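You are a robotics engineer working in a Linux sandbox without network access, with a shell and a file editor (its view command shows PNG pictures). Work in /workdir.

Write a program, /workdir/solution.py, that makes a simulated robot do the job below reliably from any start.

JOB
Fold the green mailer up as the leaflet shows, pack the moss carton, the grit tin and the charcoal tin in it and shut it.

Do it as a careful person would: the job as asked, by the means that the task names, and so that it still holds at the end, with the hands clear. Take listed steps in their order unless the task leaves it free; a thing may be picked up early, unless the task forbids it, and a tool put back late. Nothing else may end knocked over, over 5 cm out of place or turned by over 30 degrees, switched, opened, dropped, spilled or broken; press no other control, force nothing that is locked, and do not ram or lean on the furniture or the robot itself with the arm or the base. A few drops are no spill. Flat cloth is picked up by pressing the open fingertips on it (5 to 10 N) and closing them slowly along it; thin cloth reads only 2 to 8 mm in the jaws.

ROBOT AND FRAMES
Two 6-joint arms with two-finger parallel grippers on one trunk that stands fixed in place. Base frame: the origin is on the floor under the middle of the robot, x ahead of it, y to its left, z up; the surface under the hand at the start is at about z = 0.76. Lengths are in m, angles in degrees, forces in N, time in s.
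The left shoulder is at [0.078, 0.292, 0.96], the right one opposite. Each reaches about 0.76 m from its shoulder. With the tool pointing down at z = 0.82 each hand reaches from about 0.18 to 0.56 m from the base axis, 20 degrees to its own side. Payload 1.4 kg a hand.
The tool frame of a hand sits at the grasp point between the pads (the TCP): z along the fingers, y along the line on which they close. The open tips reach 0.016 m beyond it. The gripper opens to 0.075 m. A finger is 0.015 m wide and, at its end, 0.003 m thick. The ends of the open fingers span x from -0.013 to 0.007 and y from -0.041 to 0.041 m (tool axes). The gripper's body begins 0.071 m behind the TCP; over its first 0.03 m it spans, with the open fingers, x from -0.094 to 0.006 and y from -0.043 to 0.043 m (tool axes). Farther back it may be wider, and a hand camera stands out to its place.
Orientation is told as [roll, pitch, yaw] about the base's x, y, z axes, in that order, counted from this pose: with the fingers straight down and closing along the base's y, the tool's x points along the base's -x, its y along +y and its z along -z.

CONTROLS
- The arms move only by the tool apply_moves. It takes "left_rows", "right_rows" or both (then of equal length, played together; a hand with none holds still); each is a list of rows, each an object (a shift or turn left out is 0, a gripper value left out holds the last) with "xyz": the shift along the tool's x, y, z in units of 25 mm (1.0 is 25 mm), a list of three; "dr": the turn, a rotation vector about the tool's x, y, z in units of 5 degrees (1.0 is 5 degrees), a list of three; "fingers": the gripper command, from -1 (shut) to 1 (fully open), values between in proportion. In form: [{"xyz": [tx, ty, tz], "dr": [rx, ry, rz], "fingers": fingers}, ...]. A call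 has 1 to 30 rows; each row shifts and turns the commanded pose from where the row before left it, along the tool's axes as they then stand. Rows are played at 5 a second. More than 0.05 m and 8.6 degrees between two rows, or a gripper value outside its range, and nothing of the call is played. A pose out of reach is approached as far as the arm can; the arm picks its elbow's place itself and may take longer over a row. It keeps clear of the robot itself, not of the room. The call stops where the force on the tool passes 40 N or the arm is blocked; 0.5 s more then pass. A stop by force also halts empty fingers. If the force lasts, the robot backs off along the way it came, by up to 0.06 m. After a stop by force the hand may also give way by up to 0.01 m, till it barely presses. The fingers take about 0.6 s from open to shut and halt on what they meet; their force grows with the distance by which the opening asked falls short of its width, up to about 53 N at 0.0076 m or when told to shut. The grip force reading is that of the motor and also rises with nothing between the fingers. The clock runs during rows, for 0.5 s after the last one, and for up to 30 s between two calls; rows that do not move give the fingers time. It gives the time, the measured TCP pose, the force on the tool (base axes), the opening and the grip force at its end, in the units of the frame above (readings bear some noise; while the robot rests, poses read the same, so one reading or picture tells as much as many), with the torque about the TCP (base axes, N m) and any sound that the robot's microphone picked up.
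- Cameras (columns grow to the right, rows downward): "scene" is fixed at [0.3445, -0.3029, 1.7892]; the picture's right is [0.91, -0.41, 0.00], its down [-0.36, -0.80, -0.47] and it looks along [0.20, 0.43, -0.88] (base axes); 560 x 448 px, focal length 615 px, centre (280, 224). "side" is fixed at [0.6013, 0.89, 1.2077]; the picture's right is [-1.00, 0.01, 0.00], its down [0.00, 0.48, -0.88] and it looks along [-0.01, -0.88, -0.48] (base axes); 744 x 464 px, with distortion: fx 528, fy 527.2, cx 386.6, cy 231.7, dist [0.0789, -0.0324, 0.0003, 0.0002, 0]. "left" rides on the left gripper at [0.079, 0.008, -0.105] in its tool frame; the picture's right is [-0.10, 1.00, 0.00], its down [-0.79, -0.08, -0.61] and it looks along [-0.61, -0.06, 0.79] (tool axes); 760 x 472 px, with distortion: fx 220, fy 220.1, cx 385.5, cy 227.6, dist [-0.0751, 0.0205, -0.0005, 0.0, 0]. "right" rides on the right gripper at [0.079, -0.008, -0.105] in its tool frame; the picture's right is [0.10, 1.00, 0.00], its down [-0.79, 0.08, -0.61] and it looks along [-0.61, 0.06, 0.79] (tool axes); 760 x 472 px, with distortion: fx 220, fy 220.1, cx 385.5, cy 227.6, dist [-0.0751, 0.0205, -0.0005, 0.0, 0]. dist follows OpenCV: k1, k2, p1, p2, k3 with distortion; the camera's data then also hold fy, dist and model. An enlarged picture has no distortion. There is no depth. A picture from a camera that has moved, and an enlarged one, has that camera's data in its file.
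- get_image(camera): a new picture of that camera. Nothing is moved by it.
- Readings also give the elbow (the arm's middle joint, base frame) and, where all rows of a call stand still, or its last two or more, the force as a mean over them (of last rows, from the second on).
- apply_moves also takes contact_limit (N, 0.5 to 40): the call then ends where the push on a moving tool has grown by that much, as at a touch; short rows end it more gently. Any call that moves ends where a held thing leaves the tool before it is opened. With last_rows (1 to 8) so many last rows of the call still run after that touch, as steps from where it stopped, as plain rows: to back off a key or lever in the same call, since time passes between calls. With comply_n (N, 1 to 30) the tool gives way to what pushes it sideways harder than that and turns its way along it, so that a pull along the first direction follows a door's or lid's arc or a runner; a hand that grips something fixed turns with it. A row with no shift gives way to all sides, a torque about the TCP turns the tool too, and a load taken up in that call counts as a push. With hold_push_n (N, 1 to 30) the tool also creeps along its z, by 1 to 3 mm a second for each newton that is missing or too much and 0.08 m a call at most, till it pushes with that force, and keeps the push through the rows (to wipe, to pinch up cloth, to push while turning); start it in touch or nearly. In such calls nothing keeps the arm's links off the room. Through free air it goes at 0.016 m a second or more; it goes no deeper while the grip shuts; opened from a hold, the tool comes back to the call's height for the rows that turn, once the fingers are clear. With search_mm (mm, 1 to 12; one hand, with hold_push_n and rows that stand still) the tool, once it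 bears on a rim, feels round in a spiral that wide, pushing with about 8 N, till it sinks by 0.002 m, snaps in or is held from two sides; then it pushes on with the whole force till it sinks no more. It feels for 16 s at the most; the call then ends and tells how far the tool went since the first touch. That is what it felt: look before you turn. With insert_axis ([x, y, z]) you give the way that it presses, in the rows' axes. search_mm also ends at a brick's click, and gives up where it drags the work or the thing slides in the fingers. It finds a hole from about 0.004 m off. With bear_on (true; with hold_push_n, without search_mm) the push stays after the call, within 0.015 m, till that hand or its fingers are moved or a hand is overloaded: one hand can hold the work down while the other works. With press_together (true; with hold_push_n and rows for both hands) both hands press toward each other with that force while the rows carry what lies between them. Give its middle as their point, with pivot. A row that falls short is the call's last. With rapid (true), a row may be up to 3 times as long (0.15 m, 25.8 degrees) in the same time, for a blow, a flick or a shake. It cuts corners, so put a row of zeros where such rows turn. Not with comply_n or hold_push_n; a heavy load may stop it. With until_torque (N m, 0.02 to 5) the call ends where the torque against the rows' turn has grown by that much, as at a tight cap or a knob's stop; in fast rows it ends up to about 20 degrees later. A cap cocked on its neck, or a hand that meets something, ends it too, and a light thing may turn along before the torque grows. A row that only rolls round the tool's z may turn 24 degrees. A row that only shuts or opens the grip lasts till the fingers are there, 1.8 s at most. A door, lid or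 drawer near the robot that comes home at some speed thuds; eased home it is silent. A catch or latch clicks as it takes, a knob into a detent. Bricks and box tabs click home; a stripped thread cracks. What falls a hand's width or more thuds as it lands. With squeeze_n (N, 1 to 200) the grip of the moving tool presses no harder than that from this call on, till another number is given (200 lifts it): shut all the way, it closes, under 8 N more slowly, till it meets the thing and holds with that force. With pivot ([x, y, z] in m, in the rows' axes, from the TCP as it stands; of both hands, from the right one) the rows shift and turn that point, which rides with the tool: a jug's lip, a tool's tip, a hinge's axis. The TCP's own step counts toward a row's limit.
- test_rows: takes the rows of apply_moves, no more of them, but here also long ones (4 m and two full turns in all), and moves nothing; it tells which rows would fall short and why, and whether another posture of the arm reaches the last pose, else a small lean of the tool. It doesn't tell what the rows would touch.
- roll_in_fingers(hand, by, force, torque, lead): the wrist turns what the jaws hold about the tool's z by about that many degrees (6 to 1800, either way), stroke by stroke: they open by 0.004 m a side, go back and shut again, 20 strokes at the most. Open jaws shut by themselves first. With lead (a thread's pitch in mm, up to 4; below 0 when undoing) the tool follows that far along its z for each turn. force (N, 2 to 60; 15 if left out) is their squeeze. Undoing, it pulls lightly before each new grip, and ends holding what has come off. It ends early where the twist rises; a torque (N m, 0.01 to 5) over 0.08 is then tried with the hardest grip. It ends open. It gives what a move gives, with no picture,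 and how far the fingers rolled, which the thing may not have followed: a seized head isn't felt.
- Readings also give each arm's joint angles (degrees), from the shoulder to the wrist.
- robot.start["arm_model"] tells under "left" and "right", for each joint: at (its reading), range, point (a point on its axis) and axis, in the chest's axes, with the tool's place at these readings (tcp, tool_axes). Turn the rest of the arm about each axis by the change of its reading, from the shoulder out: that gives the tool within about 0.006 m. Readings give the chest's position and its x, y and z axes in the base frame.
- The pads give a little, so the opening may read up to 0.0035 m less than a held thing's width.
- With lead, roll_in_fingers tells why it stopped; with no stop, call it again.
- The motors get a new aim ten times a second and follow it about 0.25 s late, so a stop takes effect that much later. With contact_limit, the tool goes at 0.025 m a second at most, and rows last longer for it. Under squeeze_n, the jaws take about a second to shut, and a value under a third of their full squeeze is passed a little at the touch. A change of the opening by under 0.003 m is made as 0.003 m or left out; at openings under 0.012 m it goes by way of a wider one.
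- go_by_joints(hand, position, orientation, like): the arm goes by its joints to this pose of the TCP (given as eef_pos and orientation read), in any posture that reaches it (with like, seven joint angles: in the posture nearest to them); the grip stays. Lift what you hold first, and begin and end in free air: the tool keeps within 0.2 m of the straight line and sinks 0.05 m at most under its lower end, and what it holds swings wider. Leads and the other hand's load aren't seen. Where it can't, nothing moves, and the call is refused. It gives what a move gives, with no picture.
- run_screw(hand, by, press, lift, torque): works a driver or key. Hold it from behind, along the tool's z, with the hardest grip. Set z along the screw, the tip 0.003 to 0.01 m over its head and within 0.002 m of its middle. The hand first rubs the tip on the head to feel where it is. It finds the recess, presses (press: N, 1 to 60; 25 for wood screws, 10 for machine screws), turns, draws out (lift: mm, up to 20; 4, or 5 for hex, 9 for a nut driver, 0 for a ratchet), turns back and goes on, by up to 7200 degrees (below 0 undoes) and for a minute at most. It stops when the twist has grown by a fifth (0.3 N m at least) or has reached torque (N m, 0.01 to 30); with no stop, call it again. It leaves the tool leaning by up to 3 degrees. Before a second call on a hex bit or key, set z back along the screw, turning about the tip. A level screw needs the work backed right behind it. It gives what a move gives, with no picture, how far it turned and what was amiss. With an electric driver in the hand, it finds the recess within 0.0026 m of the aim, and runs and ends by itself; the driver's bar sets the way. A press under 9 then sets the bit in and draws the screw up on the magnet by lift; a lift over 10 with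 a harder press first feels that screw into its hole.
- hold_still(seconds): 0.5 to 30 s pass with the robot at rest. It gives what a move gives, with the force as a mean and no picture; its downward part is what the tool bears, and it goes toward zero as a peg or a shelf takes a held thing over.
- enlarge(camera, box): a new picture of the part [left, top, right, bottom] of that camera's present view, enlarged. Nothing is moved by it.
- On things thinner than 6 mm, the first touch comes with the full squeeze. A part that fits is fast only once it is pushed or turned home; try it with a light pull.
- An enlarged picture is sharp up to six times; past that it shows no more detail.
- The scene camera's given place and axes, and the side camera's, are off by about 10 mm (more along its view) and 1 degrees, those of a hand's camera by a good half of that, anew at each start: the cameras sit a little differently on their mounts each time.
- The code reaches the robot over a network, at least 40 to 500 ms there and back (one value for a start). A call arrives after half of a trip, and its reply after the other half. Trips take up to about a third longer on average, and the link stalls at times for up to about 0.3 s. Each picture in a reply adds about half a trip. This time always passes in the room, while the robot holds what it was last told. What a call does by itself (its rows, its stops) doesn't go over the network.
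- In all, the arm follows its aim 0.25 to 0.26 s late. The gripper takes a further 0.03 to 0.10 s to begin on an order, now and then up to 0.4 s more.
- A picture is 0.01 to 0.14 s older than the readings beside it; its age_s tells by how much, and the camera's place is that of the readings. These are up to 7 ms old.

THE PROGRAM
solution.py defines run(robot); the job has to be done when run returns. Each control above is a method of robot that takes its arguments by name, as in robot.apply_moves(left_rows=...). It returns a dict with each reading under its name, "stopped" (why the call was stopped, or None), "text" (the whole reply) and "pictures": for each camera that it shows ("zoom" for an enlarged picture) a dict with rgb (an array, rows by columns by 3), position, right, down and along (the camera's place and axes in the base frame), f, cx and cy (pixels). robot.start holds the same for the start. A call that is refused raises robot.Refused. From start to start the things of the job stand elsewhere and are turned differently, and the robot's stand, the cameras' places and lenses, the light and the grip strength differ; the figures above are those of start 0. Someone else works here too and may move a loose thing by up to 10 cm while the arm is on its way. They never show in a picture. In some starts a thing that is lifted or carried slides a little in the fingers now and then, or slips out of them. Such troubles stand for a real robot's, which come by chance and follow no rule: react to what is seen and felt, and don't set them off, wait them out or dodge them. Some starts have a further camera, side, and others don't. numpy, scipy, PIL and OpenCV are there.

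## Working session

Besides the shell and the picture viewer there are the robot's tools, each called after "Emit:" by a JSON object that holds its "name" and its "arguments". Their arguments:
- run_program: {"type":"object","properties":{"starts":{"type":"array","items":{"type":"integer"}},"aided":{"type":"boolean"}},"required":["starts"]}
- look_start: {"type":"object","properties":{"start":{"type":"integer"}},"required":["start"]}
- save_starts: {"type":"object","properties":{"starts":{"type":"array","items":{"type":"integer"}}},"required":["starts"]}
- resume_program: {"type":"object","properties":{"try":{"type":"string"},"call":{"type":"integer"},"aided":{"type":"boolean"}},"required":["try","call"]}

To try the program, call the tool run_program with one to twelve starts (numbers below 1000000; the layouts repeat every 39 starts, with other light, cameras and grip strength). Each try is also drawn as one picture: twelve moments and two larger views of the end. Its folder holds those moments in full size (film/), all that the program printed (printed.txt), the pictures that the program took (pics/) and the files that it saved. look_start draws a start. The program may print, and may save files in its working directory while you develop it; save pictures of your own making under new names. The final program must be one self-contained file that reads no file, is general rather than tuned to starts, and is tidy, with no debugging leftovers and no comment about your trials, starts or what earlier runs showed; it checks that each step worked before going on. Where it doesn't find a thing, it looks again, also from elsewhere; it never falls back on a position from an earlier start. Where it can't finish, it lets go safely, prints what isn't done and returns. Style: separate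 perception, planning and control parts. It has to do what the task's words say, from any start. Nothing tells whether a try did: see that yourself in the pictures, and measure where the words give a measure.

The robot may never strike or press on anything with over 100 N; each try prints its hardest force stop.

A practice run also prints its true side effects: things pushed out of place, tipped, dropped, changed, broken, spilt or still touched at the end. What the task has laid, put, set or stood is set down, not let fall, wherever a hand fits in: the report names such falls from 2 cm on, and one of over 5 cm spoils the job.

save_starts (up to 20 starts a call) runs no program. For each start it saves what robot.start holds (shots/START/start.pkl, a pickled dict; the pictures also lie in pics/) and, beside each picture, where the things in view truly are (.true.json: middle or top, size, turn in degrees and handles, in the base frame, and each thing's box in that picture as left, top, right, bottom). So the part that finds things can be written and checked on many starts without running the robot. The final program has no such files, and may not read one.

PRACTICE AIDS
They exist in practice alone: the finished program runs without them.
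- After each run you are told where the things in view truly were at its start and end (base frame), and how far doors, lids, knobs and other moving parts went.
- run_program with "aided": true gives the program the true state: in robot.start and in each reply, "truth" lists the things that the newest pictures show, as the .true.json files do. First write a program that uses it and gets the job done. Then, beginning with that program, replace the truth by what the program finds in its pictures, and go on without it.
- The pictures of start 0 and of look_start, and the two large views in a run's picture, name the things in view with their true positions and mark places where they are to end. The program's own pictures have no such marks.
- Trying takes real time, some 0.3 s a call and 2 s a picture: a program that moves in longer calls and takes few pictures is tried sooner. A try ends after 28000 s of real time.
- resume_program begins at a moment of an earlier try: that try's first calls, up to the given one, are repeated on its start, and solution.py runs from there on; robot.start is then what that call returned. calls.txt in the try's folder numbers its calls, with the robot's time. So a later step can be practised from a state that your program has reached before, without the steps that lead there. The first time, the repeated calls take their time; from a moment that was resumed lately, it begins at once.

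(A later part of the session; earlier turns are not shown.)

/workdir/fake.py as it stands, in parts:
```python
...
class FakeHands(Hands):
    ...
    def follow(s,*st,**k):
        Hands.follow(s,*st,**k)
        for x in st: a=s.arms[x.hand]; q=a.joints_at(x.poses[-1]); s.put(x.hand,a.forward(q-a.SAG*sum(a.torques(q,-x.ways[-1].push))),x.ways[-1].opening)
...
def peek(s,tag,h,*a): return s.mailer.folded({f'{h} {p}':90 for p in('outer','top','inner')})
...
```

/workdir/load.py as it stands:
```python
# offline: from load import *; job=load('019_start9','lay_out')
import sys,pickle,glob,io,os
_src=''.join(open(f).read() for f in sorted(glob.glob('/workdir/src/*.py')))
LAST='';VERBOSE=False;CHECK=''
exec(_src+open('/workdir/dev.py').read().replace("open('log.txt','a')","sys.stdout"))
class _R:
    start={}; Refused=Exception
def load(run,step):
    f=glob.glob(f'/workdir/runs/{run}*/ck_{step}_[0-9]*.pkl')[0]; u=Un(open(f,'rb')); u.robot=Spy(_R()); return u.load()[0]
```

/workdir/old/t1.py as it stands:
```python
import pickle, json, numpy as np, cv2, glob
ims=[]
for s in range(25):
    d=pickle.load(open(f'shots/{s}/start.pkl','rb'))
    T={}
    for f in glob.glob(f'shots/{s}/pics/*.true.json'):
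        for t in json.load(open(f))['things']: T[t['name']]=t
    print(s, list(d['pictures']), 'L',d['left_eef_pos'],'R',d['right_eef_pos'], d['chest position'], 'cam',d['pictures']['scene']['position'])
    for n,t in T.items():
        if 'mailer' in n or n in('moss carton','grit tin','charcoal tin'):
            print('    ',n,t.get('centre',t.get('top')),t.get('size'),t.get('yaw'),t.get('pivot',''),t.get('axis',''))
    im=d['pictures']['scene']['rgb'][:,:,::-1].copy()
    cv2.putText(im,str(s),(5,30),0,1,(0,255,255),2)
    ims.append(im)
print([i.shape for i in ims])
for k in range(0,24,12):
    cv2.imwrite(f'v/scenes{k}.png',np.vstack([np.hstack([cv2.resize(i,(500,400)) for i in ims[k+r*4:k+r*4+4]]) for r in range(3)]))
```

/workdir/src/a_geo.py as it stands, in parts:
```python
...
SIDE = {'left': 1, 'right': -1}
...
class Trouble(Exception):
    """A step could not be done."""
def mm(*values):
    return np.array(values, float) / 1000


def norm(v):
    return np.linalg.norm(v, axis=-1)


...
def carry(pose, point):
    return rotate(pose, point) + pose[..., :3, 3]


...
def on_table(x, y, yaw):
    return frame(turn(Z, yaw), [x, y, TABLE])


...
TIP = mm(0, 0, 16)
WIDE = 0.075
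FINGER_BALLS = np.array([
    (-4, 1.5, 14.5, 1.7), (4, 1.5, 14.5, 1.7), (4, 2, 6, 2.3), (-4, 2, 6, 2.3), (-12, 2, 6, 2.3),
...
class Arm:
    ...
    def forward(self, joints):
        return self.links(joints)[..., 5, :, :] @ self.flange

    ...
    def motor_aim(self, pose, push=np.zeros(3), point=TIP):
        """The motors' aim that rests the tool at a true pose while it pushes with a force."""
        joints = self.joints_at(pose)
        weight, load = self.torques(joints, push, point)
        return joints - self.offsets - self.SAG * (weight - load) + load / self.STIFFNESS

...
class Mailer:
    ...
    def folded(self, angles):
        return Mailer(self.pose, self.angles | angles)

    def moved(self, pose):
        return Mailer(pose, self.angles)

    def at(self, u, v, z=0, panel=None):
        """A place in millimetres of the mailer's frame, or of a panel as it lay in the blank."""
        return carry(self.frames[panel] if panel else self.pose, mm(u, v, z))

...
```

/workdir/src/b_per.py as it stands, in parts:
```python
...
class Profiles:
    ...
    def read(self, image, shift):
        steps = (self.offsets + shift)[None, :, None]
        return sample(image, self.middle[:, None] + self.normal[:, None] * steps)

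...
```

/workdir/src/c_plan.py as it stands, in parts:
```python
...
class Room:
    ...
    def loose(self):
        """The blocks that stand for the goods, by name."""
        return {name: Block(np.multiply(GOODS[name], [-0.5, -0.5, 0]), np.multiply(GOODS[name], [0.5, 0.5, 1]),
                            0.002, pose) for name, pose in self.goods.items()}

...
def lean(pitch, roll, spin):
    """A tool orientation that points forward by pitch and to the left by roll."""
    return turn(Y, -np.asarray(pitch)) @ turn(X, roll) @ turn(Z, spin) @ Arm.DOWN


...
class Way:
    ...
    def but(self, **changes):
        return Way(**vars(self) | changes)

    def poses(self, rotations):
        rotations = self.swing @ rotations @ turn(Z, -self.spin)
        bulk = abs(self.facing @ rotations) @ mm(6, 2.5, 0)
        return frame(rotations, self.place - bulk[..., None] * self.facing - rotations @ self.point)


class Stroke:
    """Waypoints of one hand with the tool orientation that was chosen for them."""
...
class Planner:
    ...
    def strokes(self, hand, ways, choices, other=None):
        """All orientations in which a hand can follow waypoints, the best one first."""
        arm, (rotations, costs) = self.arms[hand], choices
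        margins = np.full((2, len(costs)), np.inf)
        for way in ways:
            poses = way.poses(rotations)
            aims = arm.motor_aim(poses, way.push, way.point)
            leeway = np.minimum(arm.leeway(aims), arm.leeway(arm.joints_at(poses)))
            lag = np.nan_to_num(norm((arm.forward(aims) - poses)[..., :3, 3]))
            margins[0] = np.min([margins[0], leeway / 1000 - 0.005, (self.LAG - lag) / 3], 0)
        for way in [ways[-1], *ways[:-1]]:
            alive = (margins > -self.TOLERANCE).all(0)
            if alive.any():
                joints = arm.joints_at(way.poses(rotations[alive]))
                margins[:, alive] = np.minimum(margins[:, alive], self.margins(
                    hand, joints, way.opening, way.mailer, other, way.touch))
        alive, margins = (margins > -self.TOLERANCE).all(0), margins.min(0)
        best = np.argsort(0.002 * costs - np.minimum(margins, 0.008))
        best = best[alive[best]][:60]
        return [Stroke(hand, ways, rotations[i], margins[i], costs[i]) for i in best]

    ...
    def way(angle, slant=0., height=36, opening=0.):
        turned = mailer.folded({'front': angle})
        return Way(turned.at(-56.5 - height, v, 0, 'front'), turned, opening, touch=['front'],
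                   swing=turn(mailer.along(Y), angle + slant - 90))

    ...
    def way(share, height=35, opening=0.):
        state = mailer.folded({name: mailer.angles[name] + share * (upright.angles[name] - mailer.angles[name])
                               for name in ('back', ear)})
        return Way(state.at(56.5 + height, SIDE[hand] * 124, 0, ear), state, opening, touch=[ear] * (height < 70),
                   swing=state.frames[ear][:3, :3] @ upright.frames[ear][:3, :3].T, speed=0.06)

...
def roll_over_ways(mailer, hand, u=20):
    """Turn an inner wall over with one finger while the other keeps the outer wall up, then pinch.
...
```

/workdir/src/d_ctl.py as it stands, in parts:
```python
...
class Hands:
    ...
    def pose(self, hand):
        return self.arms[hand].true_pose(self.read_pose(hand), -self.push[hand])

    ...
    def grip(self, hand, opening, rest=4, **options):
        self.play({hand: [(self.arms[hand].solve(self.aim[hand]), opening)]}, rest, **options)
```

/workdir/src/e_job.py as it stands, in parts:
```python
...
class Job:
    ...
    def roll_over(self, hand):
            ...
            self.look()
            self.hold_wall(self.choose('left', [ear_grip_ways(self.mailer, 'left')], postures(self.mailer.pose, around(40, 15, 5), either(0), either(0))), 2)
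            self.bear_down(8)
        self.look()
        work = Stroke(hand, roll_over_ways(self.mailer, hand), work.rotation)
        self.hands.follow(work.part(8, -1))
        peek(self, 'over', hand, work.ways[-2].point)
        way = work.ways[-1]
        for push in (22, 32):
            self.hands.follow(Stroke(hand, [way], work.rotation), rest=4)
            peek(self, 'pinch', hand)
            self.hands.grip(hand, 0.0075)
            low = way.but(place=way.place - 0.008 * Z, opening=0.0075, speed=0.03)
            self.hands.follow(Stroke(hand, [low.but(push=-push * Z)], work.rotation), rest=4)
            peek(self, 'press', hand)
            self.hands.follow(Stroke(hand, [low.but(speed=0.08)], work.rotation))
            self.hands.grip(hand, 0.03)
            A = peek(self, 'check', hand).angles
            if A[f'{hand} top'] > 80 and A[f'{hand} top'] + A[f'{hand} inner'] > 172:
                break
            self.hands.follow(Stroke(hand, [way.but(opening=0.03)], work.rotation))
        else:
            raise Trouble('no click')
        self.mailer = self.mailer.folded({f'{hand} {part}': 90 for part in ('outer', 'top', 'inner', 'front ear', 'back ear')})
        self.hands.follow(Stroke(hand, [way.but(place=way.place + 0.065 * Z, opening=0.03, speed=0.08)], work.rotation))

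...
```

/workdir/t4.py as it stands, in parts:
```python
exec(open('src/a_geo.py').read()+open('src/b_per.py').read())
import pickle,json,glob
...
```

```bash
cd /workdir; cat > t5.py <<'E'
from load import *
job=load('047','right_side')
for hand,y in (('right',.075),('left',-.055),('left',.1)):
  m=job.mailer.moved(on_table(.41,y,8)); arm=job.arms[hand]
  w=roll_over_ways(m,hand)[-1]; R=m.pose[:3,:3]@lean(44,0,0); P=w.poses(R)
  for pt in (TIP,mm(6,0,-62)):
    print(hand,y,[round(1000*norm((arm.forward(arm.motor_aim(P,-f*Z,pt))-P)[:3,3])) for f in (10,16,22,28,34)])
E
python3 t5.py; tail -12 runs/047_start22/calls.txt | cut -c1-150
```

```text
right 0.075 [86, 130, 173, 214, 253]
right 0.075 [69, 103, 137, 169, 201]
left -0.055 [66, 102, 138, 173, 207]
left -0.055 [52, 81, 109, 137, 165]
left 0.1 [68, 105, 142, 178, 212]
left 0.1 [50, 77, 103, 129, 155]
200 407.3 s enlarge
201 407.5 s get_image
202 407.6 s get_image
203 410.2 s apply_moves
204 410.3 s enlarge
205 412.6 s apply_moves
206 412.7 s enlarge
207 414.7 s apply_moves
208 422.0 s apply_moves
209 422.1 s enlarge
210 422.3 s get_image
211 422.5 s get_image
```

```bash
cd /workdir; python3 - <<'E'
def sub(f,a,b,c=1):
    s=open(f).read(); assert a in s,(f,a); open(f,'w').write(s.replace(a,b,c))
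P='src/c_plan.py'; J='src/e_job.py'
sub(P,"lag = np.nan_to_num(norm((arm.forward(aims) - poses)[..., :3, 3]))","lag = np.nan_to_num(norm((arm.forward(aims) - arm.forward(arm.motor_aim(poses)))[..., :3, 3]))")
sub('src/a_geo.py',"WIDE = 0.075\n","PALM = mm(6, 0, -63)\nWIDE = 0.075\n")
s=open(J).read(); i=s.index("        for push in (22, 32):"); j=s.index("        self.mailer = self.mailer.folded({f'{hand} {part}': 90 for part in ('outer', 'top', 'inner', 'front ear', 'back ear')})")
s=s[:i]+'''        def locked(tag):
            A = peek(self, tag, hand).angles
            return A[f'{hand} top'] > 80 and A[f'{hand} top'] + A[f'{hand} inner'] > 172
        self.hands.follow(Stroke(hand, [way], work.rotation), rest=4)
        self.hands.grip(hand, 0.0075, 3)
        low = way.but(place=carry(work.poses[-1], PALM) - 0.005 * Z, point=PALM, opening=0.0075, speed=0.05)
        self.hands.follow(Stroke(hand, [low.but(push=-18 * Z)], work.rotation))
        locked('press')
        self.hands.follow(Stroke(hand, [low.but(push=-18 * Z, opening=0.016), low.but(push=-22 * Z, opening=0.016)], work.rotation), rest=4)
        locked('open')
        self.hands.follow(Stroke(hand, [low.but(speed=0.12, opening=0.016), way.but(opening=0.03)], work.rotation))
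        if not locked('check'):
            rotation = self.mailer.pose[:3, :3] @ lean(25, 0, 0)
            up = way.but(place=self.mailer.at(-10, SIDE[hand] * 90, 84), opening=0.03, speed=0.08)
            down = up.but(place=up.place - 0.014 * Z, opening=0., speed=0.02, facing=-Z)
            self.hands.follow(Stroke(hand, [way.but(place=way.place + 0.062 * Z, opening=0.03, speed=0.08)], work.rotation), rest=0)
            self.hands.follow(Stroke(hand, [up, up.but(opening=0.), down, down.but(push=-24 * Z, speed=0.05)], rotation))
            locked('tip')
            self.hands.follow(Stroke(hand, [up.but(opening=0.)], rotation))
            if not locked('check'):
                raise Trouble('no click')
'''+s[j:]
open(J,'w').write(s)
E
export OMP_NUM_THREADS=1; python3 fake.py 22 | cut -c1-300; ./mk pack 041_start22 right_ears
```

```text
22 [410. -55.] 469s survey 99/0s lay_out 21/1s raise_front 5/2s set_out 23/0s raise_back 1/2s overbend 1/1s left_ears -2/2s right_ears -2/2s right_side 8/1s right_over 1/0s left_side 6/1s left_over 1/0s pack -8/4s
runs/041_start22/ck_right_ears_174.pkl
```

Emit:
{"name": "resume_program", "arguments": {"try": "041_start22", "call": 174, "aided": true}}

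```text
start 22: the program ran to its end; ended at 495 s after 88 calls; force stops 0; side effects: refill right side is still touched; refill right inner is still touched; picture: runs/048_start22/film.png
truly, at the start (base frame, m): green mailer middle [0.377, 0.072, 0.721], turned -94.0 degrees; moss carton middle [0.384, -0.323, 0.736], turned 15.0 degrees; green mailer inside top [0.381, 0.072, 0.723], turned -94.0 degrees; grit tin middle [0.359, -0.245, 0.735], turned 23.0 degrees; charcoal tin middle [0.409, -0.401, 0.736], turned 22.0 degrees; green mailer right front ear middle [0.281, -0.036, 0.721], turned to -0.0 degrees (shut 90.0, open 0.0); green mailer front wall middle [0.288, 0.079, 0.721], turned to 0.0 degrees (shut 90.0, open 0.0); goods tray middle [0.384, -0.323, 0.725], turned 18.0 degrees; green mailer right outer wall middle [0.368, -0.054, 0.721], turned to -0.0 degrees (shut 90.0, open 0.0); green mailer right wall top middle [0.365, -0.089, 0.721], turned to 0.0 degrees (shut 90.0, open 0.0); green mailer right inner wall middle [0.362, -0.124, 0.721], turned to 0.0 degrees (shut 90.0, open 0.0); green mailer right back ear middle [0.456, -0.049, 0.721], turned to 0.0 degrees (shut 90.0, open 0.0); green mailer left front ear middle [0.298, 0.193, 0.721], turned to -0.0 degrees (shut 90.0, open 0.0); green mailer back wall middle [0.466, 0.065, 0.721], turned to -0.0 degrees (shut 90.0, open 0.0); green mailer left outer wall middle [0.386, 0.198, 0.721], turned to -0.0 degrees (shut 90.0, open 0.0); green mailer left wall top middle [0.389, 0.234, 0.721], turned to 0.0 degrees (shut 90.0, open 0.0)
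truly, at the end (base frame, m): green mailer middle [0.402, -0.06, 0.722], turned -91.0 degrees; moss carton middle [0.384, -0.323, 0.736], turned 15.0 degrees; green mailer inside top [0.406, -0.06, 0.723], turned -91.0 degrees; grit tin middle [0.359, -0.245, 0.735], turned 23.0 degrees; charcoal tin middle [0.409, -0.401, 0.736], turned 22.0 degrees; green mailer right outer wall middle [0.4, -0.154, 0.754], turned to 89.8 degrees (shut 90.0, open 0.0); green mailer right inner wall middle [0.4, -0.147, 0.754], turned to 87.5 degrees (shut 90.0, open 0.0); green mailer right wall top middle [0.4, -0.15, 0.786], turned to 92.9 degrees (shut 90.0, open 0.0); green mailer right front ear middle [0.368, -0.15, 0.753], turned to 89.5 degrees (shut 90.0, open 0.0); green mailer right back ear middle [0.433, -0.151, 0.754], turned to 89.5 degrees (shut 90.0, open 0.0); green mailer left front ear middle [0.37, 0.036, 0.754], turned to 77.7 degrees (shut 90.0, open 0.0); green mailer left inner wall middle [0.404, 0.09, 0.784], turned to 36.8 degrees (shut 90.0, open 0.0); green mailer left back ear middle [0.437, 0.035, 0.754], turned to 76.5 degrees (shut 90.0, open 0.0); green mailer left lid wing middle [0.465, 0.045, 0.842], turned to 0.1 degrees (shut 90.0, open 0.0); green mailer left outer wall middle [0.404, 0.063, 0.734], turned to 22.4 degrees (shut 90.0, open 0.0); green mailer left wall top middle [0.404, 0.095, 0.75], turned to 41.3 degrees (shut 90.0, open 0.0)
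truly, parts that move: green mailer right front ear turns from 90 (shut) to 0 (open) degrees: -0 at the start, -0 to 90 on the way, 89.5 at the end; green mailer front wall turns from 90 (shut) to 0 (open) degrees: 0 at the start, 0 to 89.8 on the way, 88 at the end; green mailer right outer wall turns from 90 (shut) to 0 (open) degrees: -0 at the start, -0 to 90.4 on the way, 89.8 at the end; green mailer right wall top turns from 90 (shut) to 0 (open) degrees: 0 at the start, 0 to 92.9 on the way, 92.9 at the end; green mailer right inner wall turns from 90 (shut) to 0 (open) degrees: 0 at the start, 0 to 110.8 on the way, 87.5 at the end; green mailer right back ear turns from 90 (shut) to 0 (open) degrees: 0 at the start, 0 to 99.1 on the way, 89.5 at the end; green mailer left front ear turns from 90 (shut) to 0 (open) degrees: -0 at the start, -0 to 89.9 on the way, 77.7 at the end; green mailer back wall turns from 90 (shut) to 0 (open) degrees: -0 at the start, -0 to 91.2 on the way, 87.5 at the end
```

```bash
cd /workdir; ./pr | tail -n +21
```

```text
 203 r [ 20. -72. 24.] err [ 6.6 -2. 6.9] P [-0.4 -1.6 -1.2] op 27.0
204 over tip [ 26.6 -74.4 31. ] P [-0.4 -1.6 -1.2] op 27.0 g 0.5 box [0. 0.] 0 FR=90 BA=91 rfe=89 rbe=90 ro=89 rt=75 ri=88
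 205 r [ 20. -90. 22.] err [4.1 0.6 7.1] P [-0.2 0.1 -0.9] op 8.5
 207 r [-39. -91. 70.] err [6.6 2. 9.3] P [ 0.3 0.7 -23.4] op 9.0
208 press tip [ 29.2 -89.7 29.4] P [ 3.3 0.1 -18.8] op 9.0 g 14.8 box [0. 0.] 0 FR=89 BA=91 rfe=90 rbe=90 ro=90 rt=71 ri=109
 KEY 209 heard click, click
 TXT 209 heard: click, click
 209 r [-39. -91. 70.] err [1.9 0.1 1.2] P [ -0.6 -0.3 -24. ] op 16.0
210 open tip [ 22.6 -91.3 19. ] P [ 2.4 -0.7 -18.9] op 16.0 g 0.5 box [0. 0.] 0 FR=89 BA=91 rfe=90 rbe=90 ro=90 rt=92 ri=87
 211 r [ 20. -90. 22.] err [-0.4 -0.6 -3.8] P [ 0.5 0.3 -1.1] op 30.2
212 check tip [ 19.6 -90.5 18.2] P [ 0.5 0.3 -1.1] op 30.2 g 0.2 box [0. 0.] 0 FR=89 BA=91 rfe=90 rbe=90 ro=90 rt=92 ri=87
 213 r [ 20. -90. 87.] err [-1.8 -1.4 -4.1] P [-0.2 0.2 0. ] op 30.2
 214 l [21. 91. 35.] err [ 4. -2.6 6. ] P [ 1.4 -0.4 -2.5] op 2.0
 216 l [18. 91. 84.] err [-1.1 0.3 -1.2] P [ 0.6 -0.1 -0.5] op 32.0
== left_side 217 432s
221 432s LOOK [413. 76.] 8 tilt 0 FR=89 BA=91 lfe=77 lbe=76 rfe=90 rbe=90 ro=90 rt=92 ri=87 ?lfe,lo,lt,li,lw
 223 r [ 0. -90. 32.] err [ 1.3 -0.1 3.1] P [ 0.6 0.3 -1.4] op 40.3
 225 r [ -0. -90. 32.] err [2.8 5.3 2. ] P [ 0.5 -0.5 -1.7] op 8.8
229 441s LOOK [410. -47.] 0 tilt 1 FR=89 BA=91 lfe=77 lbe=76 rfe=90 rbe=90 ro=90 rt=92 ri=88 ?TU,lbe,lo,lt,li,lw
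 231 r [ -0. -90. 32.] err [2.3 4.4 2. ] P [-0.2 -0.3 -0.4] op 8.8
 232 l [ 0. 194. -58.] err [-0.4 -0.3 3.1] P [-1. 1. -0.2] op 0.0
 233 r [ -0. -90. 32.] err [0.1 1.9 1.6] P [-0.6 -0.5 1.1] op 8.8
 234 r [ -0. -90. 32.] err [1.2 2. 3.2] P [ 1.1 -0.4 -15.1] op 8.8
 235 l [ 0. 175. 55.] err [-3.2 -1. -3. ] P [-0. 1.3 1.2] op 0.0
239 458s LOOK [409. -54.] -1 tilt 0 FR=88 BA=87 lfe=82 lbe=76 lo=36 rfe=90 rbe=90 ro=90 rt=93 ri=88 ?LI,TU,lbe,lw
== left_over 239 458s
 241 l [20. 67. 71.] err [-2.3 3.9 -1. ] P [ 1.4 -1.2 -6.3] op 32.0
244 469s LOOK [409. -54.] -1 tilt 0 FR=88 BA=87 lfe=89 lbe=89 lo=83 lt=93 li=11 rfe=90 rbe=90 ro=90 rt=93 ri=88 ?LI,TU,rw
 245 l [20. 72. 24.] err [8.5 1.8 8.9] P [-1.1 1.7 -0.8] op 27.0
246 over tip [28.5 74.2 33. ] P [-1.1 1.7 -0.8] op 27.0 g 0.3 box [0. 0.] -0 FR=88 BA=87 lfe=89 lbe=89 lo=89 lt=98 li=63
 247 l [20. 90. 22.] err [ 6.8 -4. 11.5] P [-2. 0.9 1.9] op 19.0
 249 l [-39. 90. 70.] err [ 7. -5.4 15.1] P [ 1.1 -1.1 -22.9] op 18.2
250 press tip [29.6 84. 35.2] P [ 2.8 0. -16.2] op 18.2 g 51.0 box [1. 1.] -0 FR=87 BA=88 lfe=90 lbe=90 lo=90 lt=84 li=81
 251 l [-39. 90. 70.] err [ 7.4 -4.9 13.3] P [ 1.7 -1.9 -30.2] op 18.7
252 open tip [30.9 86. 34.5] P [ 4.3 -0.4 -22.1] op 18.7 g 19.6 box [1. 1.] -0 FR=87 BA=88 lfe=90 lbe=90 lo=90 lt=83 li=83
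 253 l [20. 90. 22.] err [ 5.5 -6.4 7.9] P [ 1.1 -0. -3.5] op 29.7
254 check tip [25.5 83.5 29.9] P [ 1.1 -0. -3.5] op 29.7 g 0.6 box [1. 1.] -0 FR=87 BA=88 lfe=89 lbe=89 lo=88 lt=81 li=74
 255 l [20. 90. 84.] err [-3.7 1.1 -2.8] P [ 1.1 -0.3 -1. ] op 29.5
 256 l [-10. 90. 70.] err [-75.5 51.3 -61.9] P [-0.2 0.2 -0.7] op 0.0
257 tip tip [-85.5 141.3 10.6] P [-0.2 0.2 -0.7] op 0.0 g 42.2 box [1. 1.] -0 FR=88 BA=88 lfe=78 lo=22 lt=38 li=36
 258 l [-10. 90. 84.] err [-2.8 0.4 -3.4] P [ 0.4 -0.1 -0.1] op 0.0
259 check tip [-12.8 90.4 80.6] P [ 0.4 -0.1 -0.1] op 0.0 g 42.4 box [1. 1.] -0 FR=88 BA=88 lfe=78 lbe=76 lo=22 lt=41 li=37
FAILED Trouble('no click') ['left_over', 'roll_over']
262 494s LOOK [410. -53.] -1 tilt 0 FR=88 BA=88 lfe=78 lbe=76 lo=22 lt=41 li=37 rfe=90 rbe=90 ro=90 rt=93 ri=88 ?LI,TU,rw
```

```bash
cd /workdir
cat t4.py | head -70; echo ------; cat t1.py | head -50
```

```text
exec(open('src/a_geo.py').read()+open('src/b_per.py').read())
import pickle,json,glob
R={}
for st in range(25):
    s=pickle.load(open(f'shots/{st}/start.pkl','rb')); v=View(s['pictures']['scene'])
    T={t['name']:t for f in glob.glob(f'shots/{st}/pics/*.true.json') for t in json.load(open(f))['things']}
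    f,l=find_table(v); a,b=(np.array(T[n]['centre'][:2]) for n in('grit tin','charcoal tin'))
    tray=on_table(*(a+b)/2,np.degrees(np.arctan2(*(b-a)[::-1])))
    c=carry(tray,[[*(TRAY*g),0] for g in itertools.product((1,-1),(1,-1))]); m=T['green mailer']
    R[st]=dict(front=f,left=l,tray=tray,blank=on_table(*m['centre'][:2],m['yaw']+90),items={n:T[n] for n in('grit tin','moss carton','charcoal tin')})
    print(st,'front %.2f left %.2f trayleft %.2f room %.2f blank %.2f %.2f'%(f,l,c[:,1].max(),l-c[:,1].max(),m['centre'][0]-f,l-m['centre'][1]),end=' | ' if st%2==0 else '\n')
pickle.dump(R,open('layouts.pkl','wb'))
------
exec(open('src/a_geo.py').read()+open('src/b_per.py').read())
import pickle,time
np.set_printoptions(suppress=True,linewidth=200)
def rd(r,h):
    a=r[h+'_orientation']; return frame(turn(Z,a[2])@turn(Y,a[1])@turn(X,a[0])@Arm.DOWN,r[h+'_eef_pos'])
for st in (9,22,4):
    tr,out=pickle.load(open(f'runs/017_start{st}/cal.pkl','rb')); m=tr['green mailer']
    t=time.time(); blank,sc=find_blank([View(out[0]['pic'])]); print(st,m['centre'],m['yaw']+90,blank.pose[:2,3],yaw_of(blank.pose),sc,time.time()-t)
    arms={h:Arm(h) for h in SIDE}; S=[];seats={};mounts={}
    for h in SIDE:
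        for o in [o for o in out if o['h']==h and o['kind']=='view']:
            v=View(o['pic']); T=rd(o['r'],h); seats[h]=inverse(T)@v.pose; v.blockers=arms[h].balls(arms[h].solve(T),0)
            p,I,q=camera_from_blank(v,blank,[.02]*3+[3]*3); S.append((h,T,p,I,q))
        mounts[h]=mount_from_fingers([View(o['pic']) for o in out if o['h']==h and o['kind']=='fingers'][:1],seats[h]); print(np.round(mounts[h][0]*[1e3,1e3,1e3,1,1,1],1))
    print(np.round([s[4] for s in S],2),time.time()-t)
    for n in (16,5):
        b,rms=calibrate(arms,S[:n]+S[16:16+n],mounts,seats,blank); sh=b.pose@inverse(blank.pose)
        E=np.array([carry(sh@s[2]@inverse(arms[s[0]].mount),TIP)-carry(arms[s[0]].true_pose(s[1]),TIP) for s in S])*1000
        print(n,'rms %.2f'%rms,np.round(b.pose[:2,3],4),round(yaw_of(b.pose),1),'tip err',np.round(np.sqrt((E**2).mean(0)),2),np.round(abs(E).max(0),1),'%.1f'%(time.time()-t))
        for h in SIDE: print('   ',np.round(arms[h].offsets,1),np.round(difference(seats[h],arms[h].mount)*[1e3,1e3,1e3,1,1,1],1))
```

```bash
cd /workdir && ls && wc -l src/*.py dev.py fake.py
```

```text
__pycache__
dev.py
f1.txt
f2.txt
fake.py
fall
layouts.pkl
load.py
mk
mont.py
old
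old2
pics
pr
runs
shots
solution.py
src
start0
t1.py
t4.py
t5.py
v
  330 src/a_geo.py
  307 src/b_per.py
  508 src/c_plan.py
  136 src/d_ctl.py
  383 src/e_job.py
  104 dev.py
   69 fake.py
 1837 total
```

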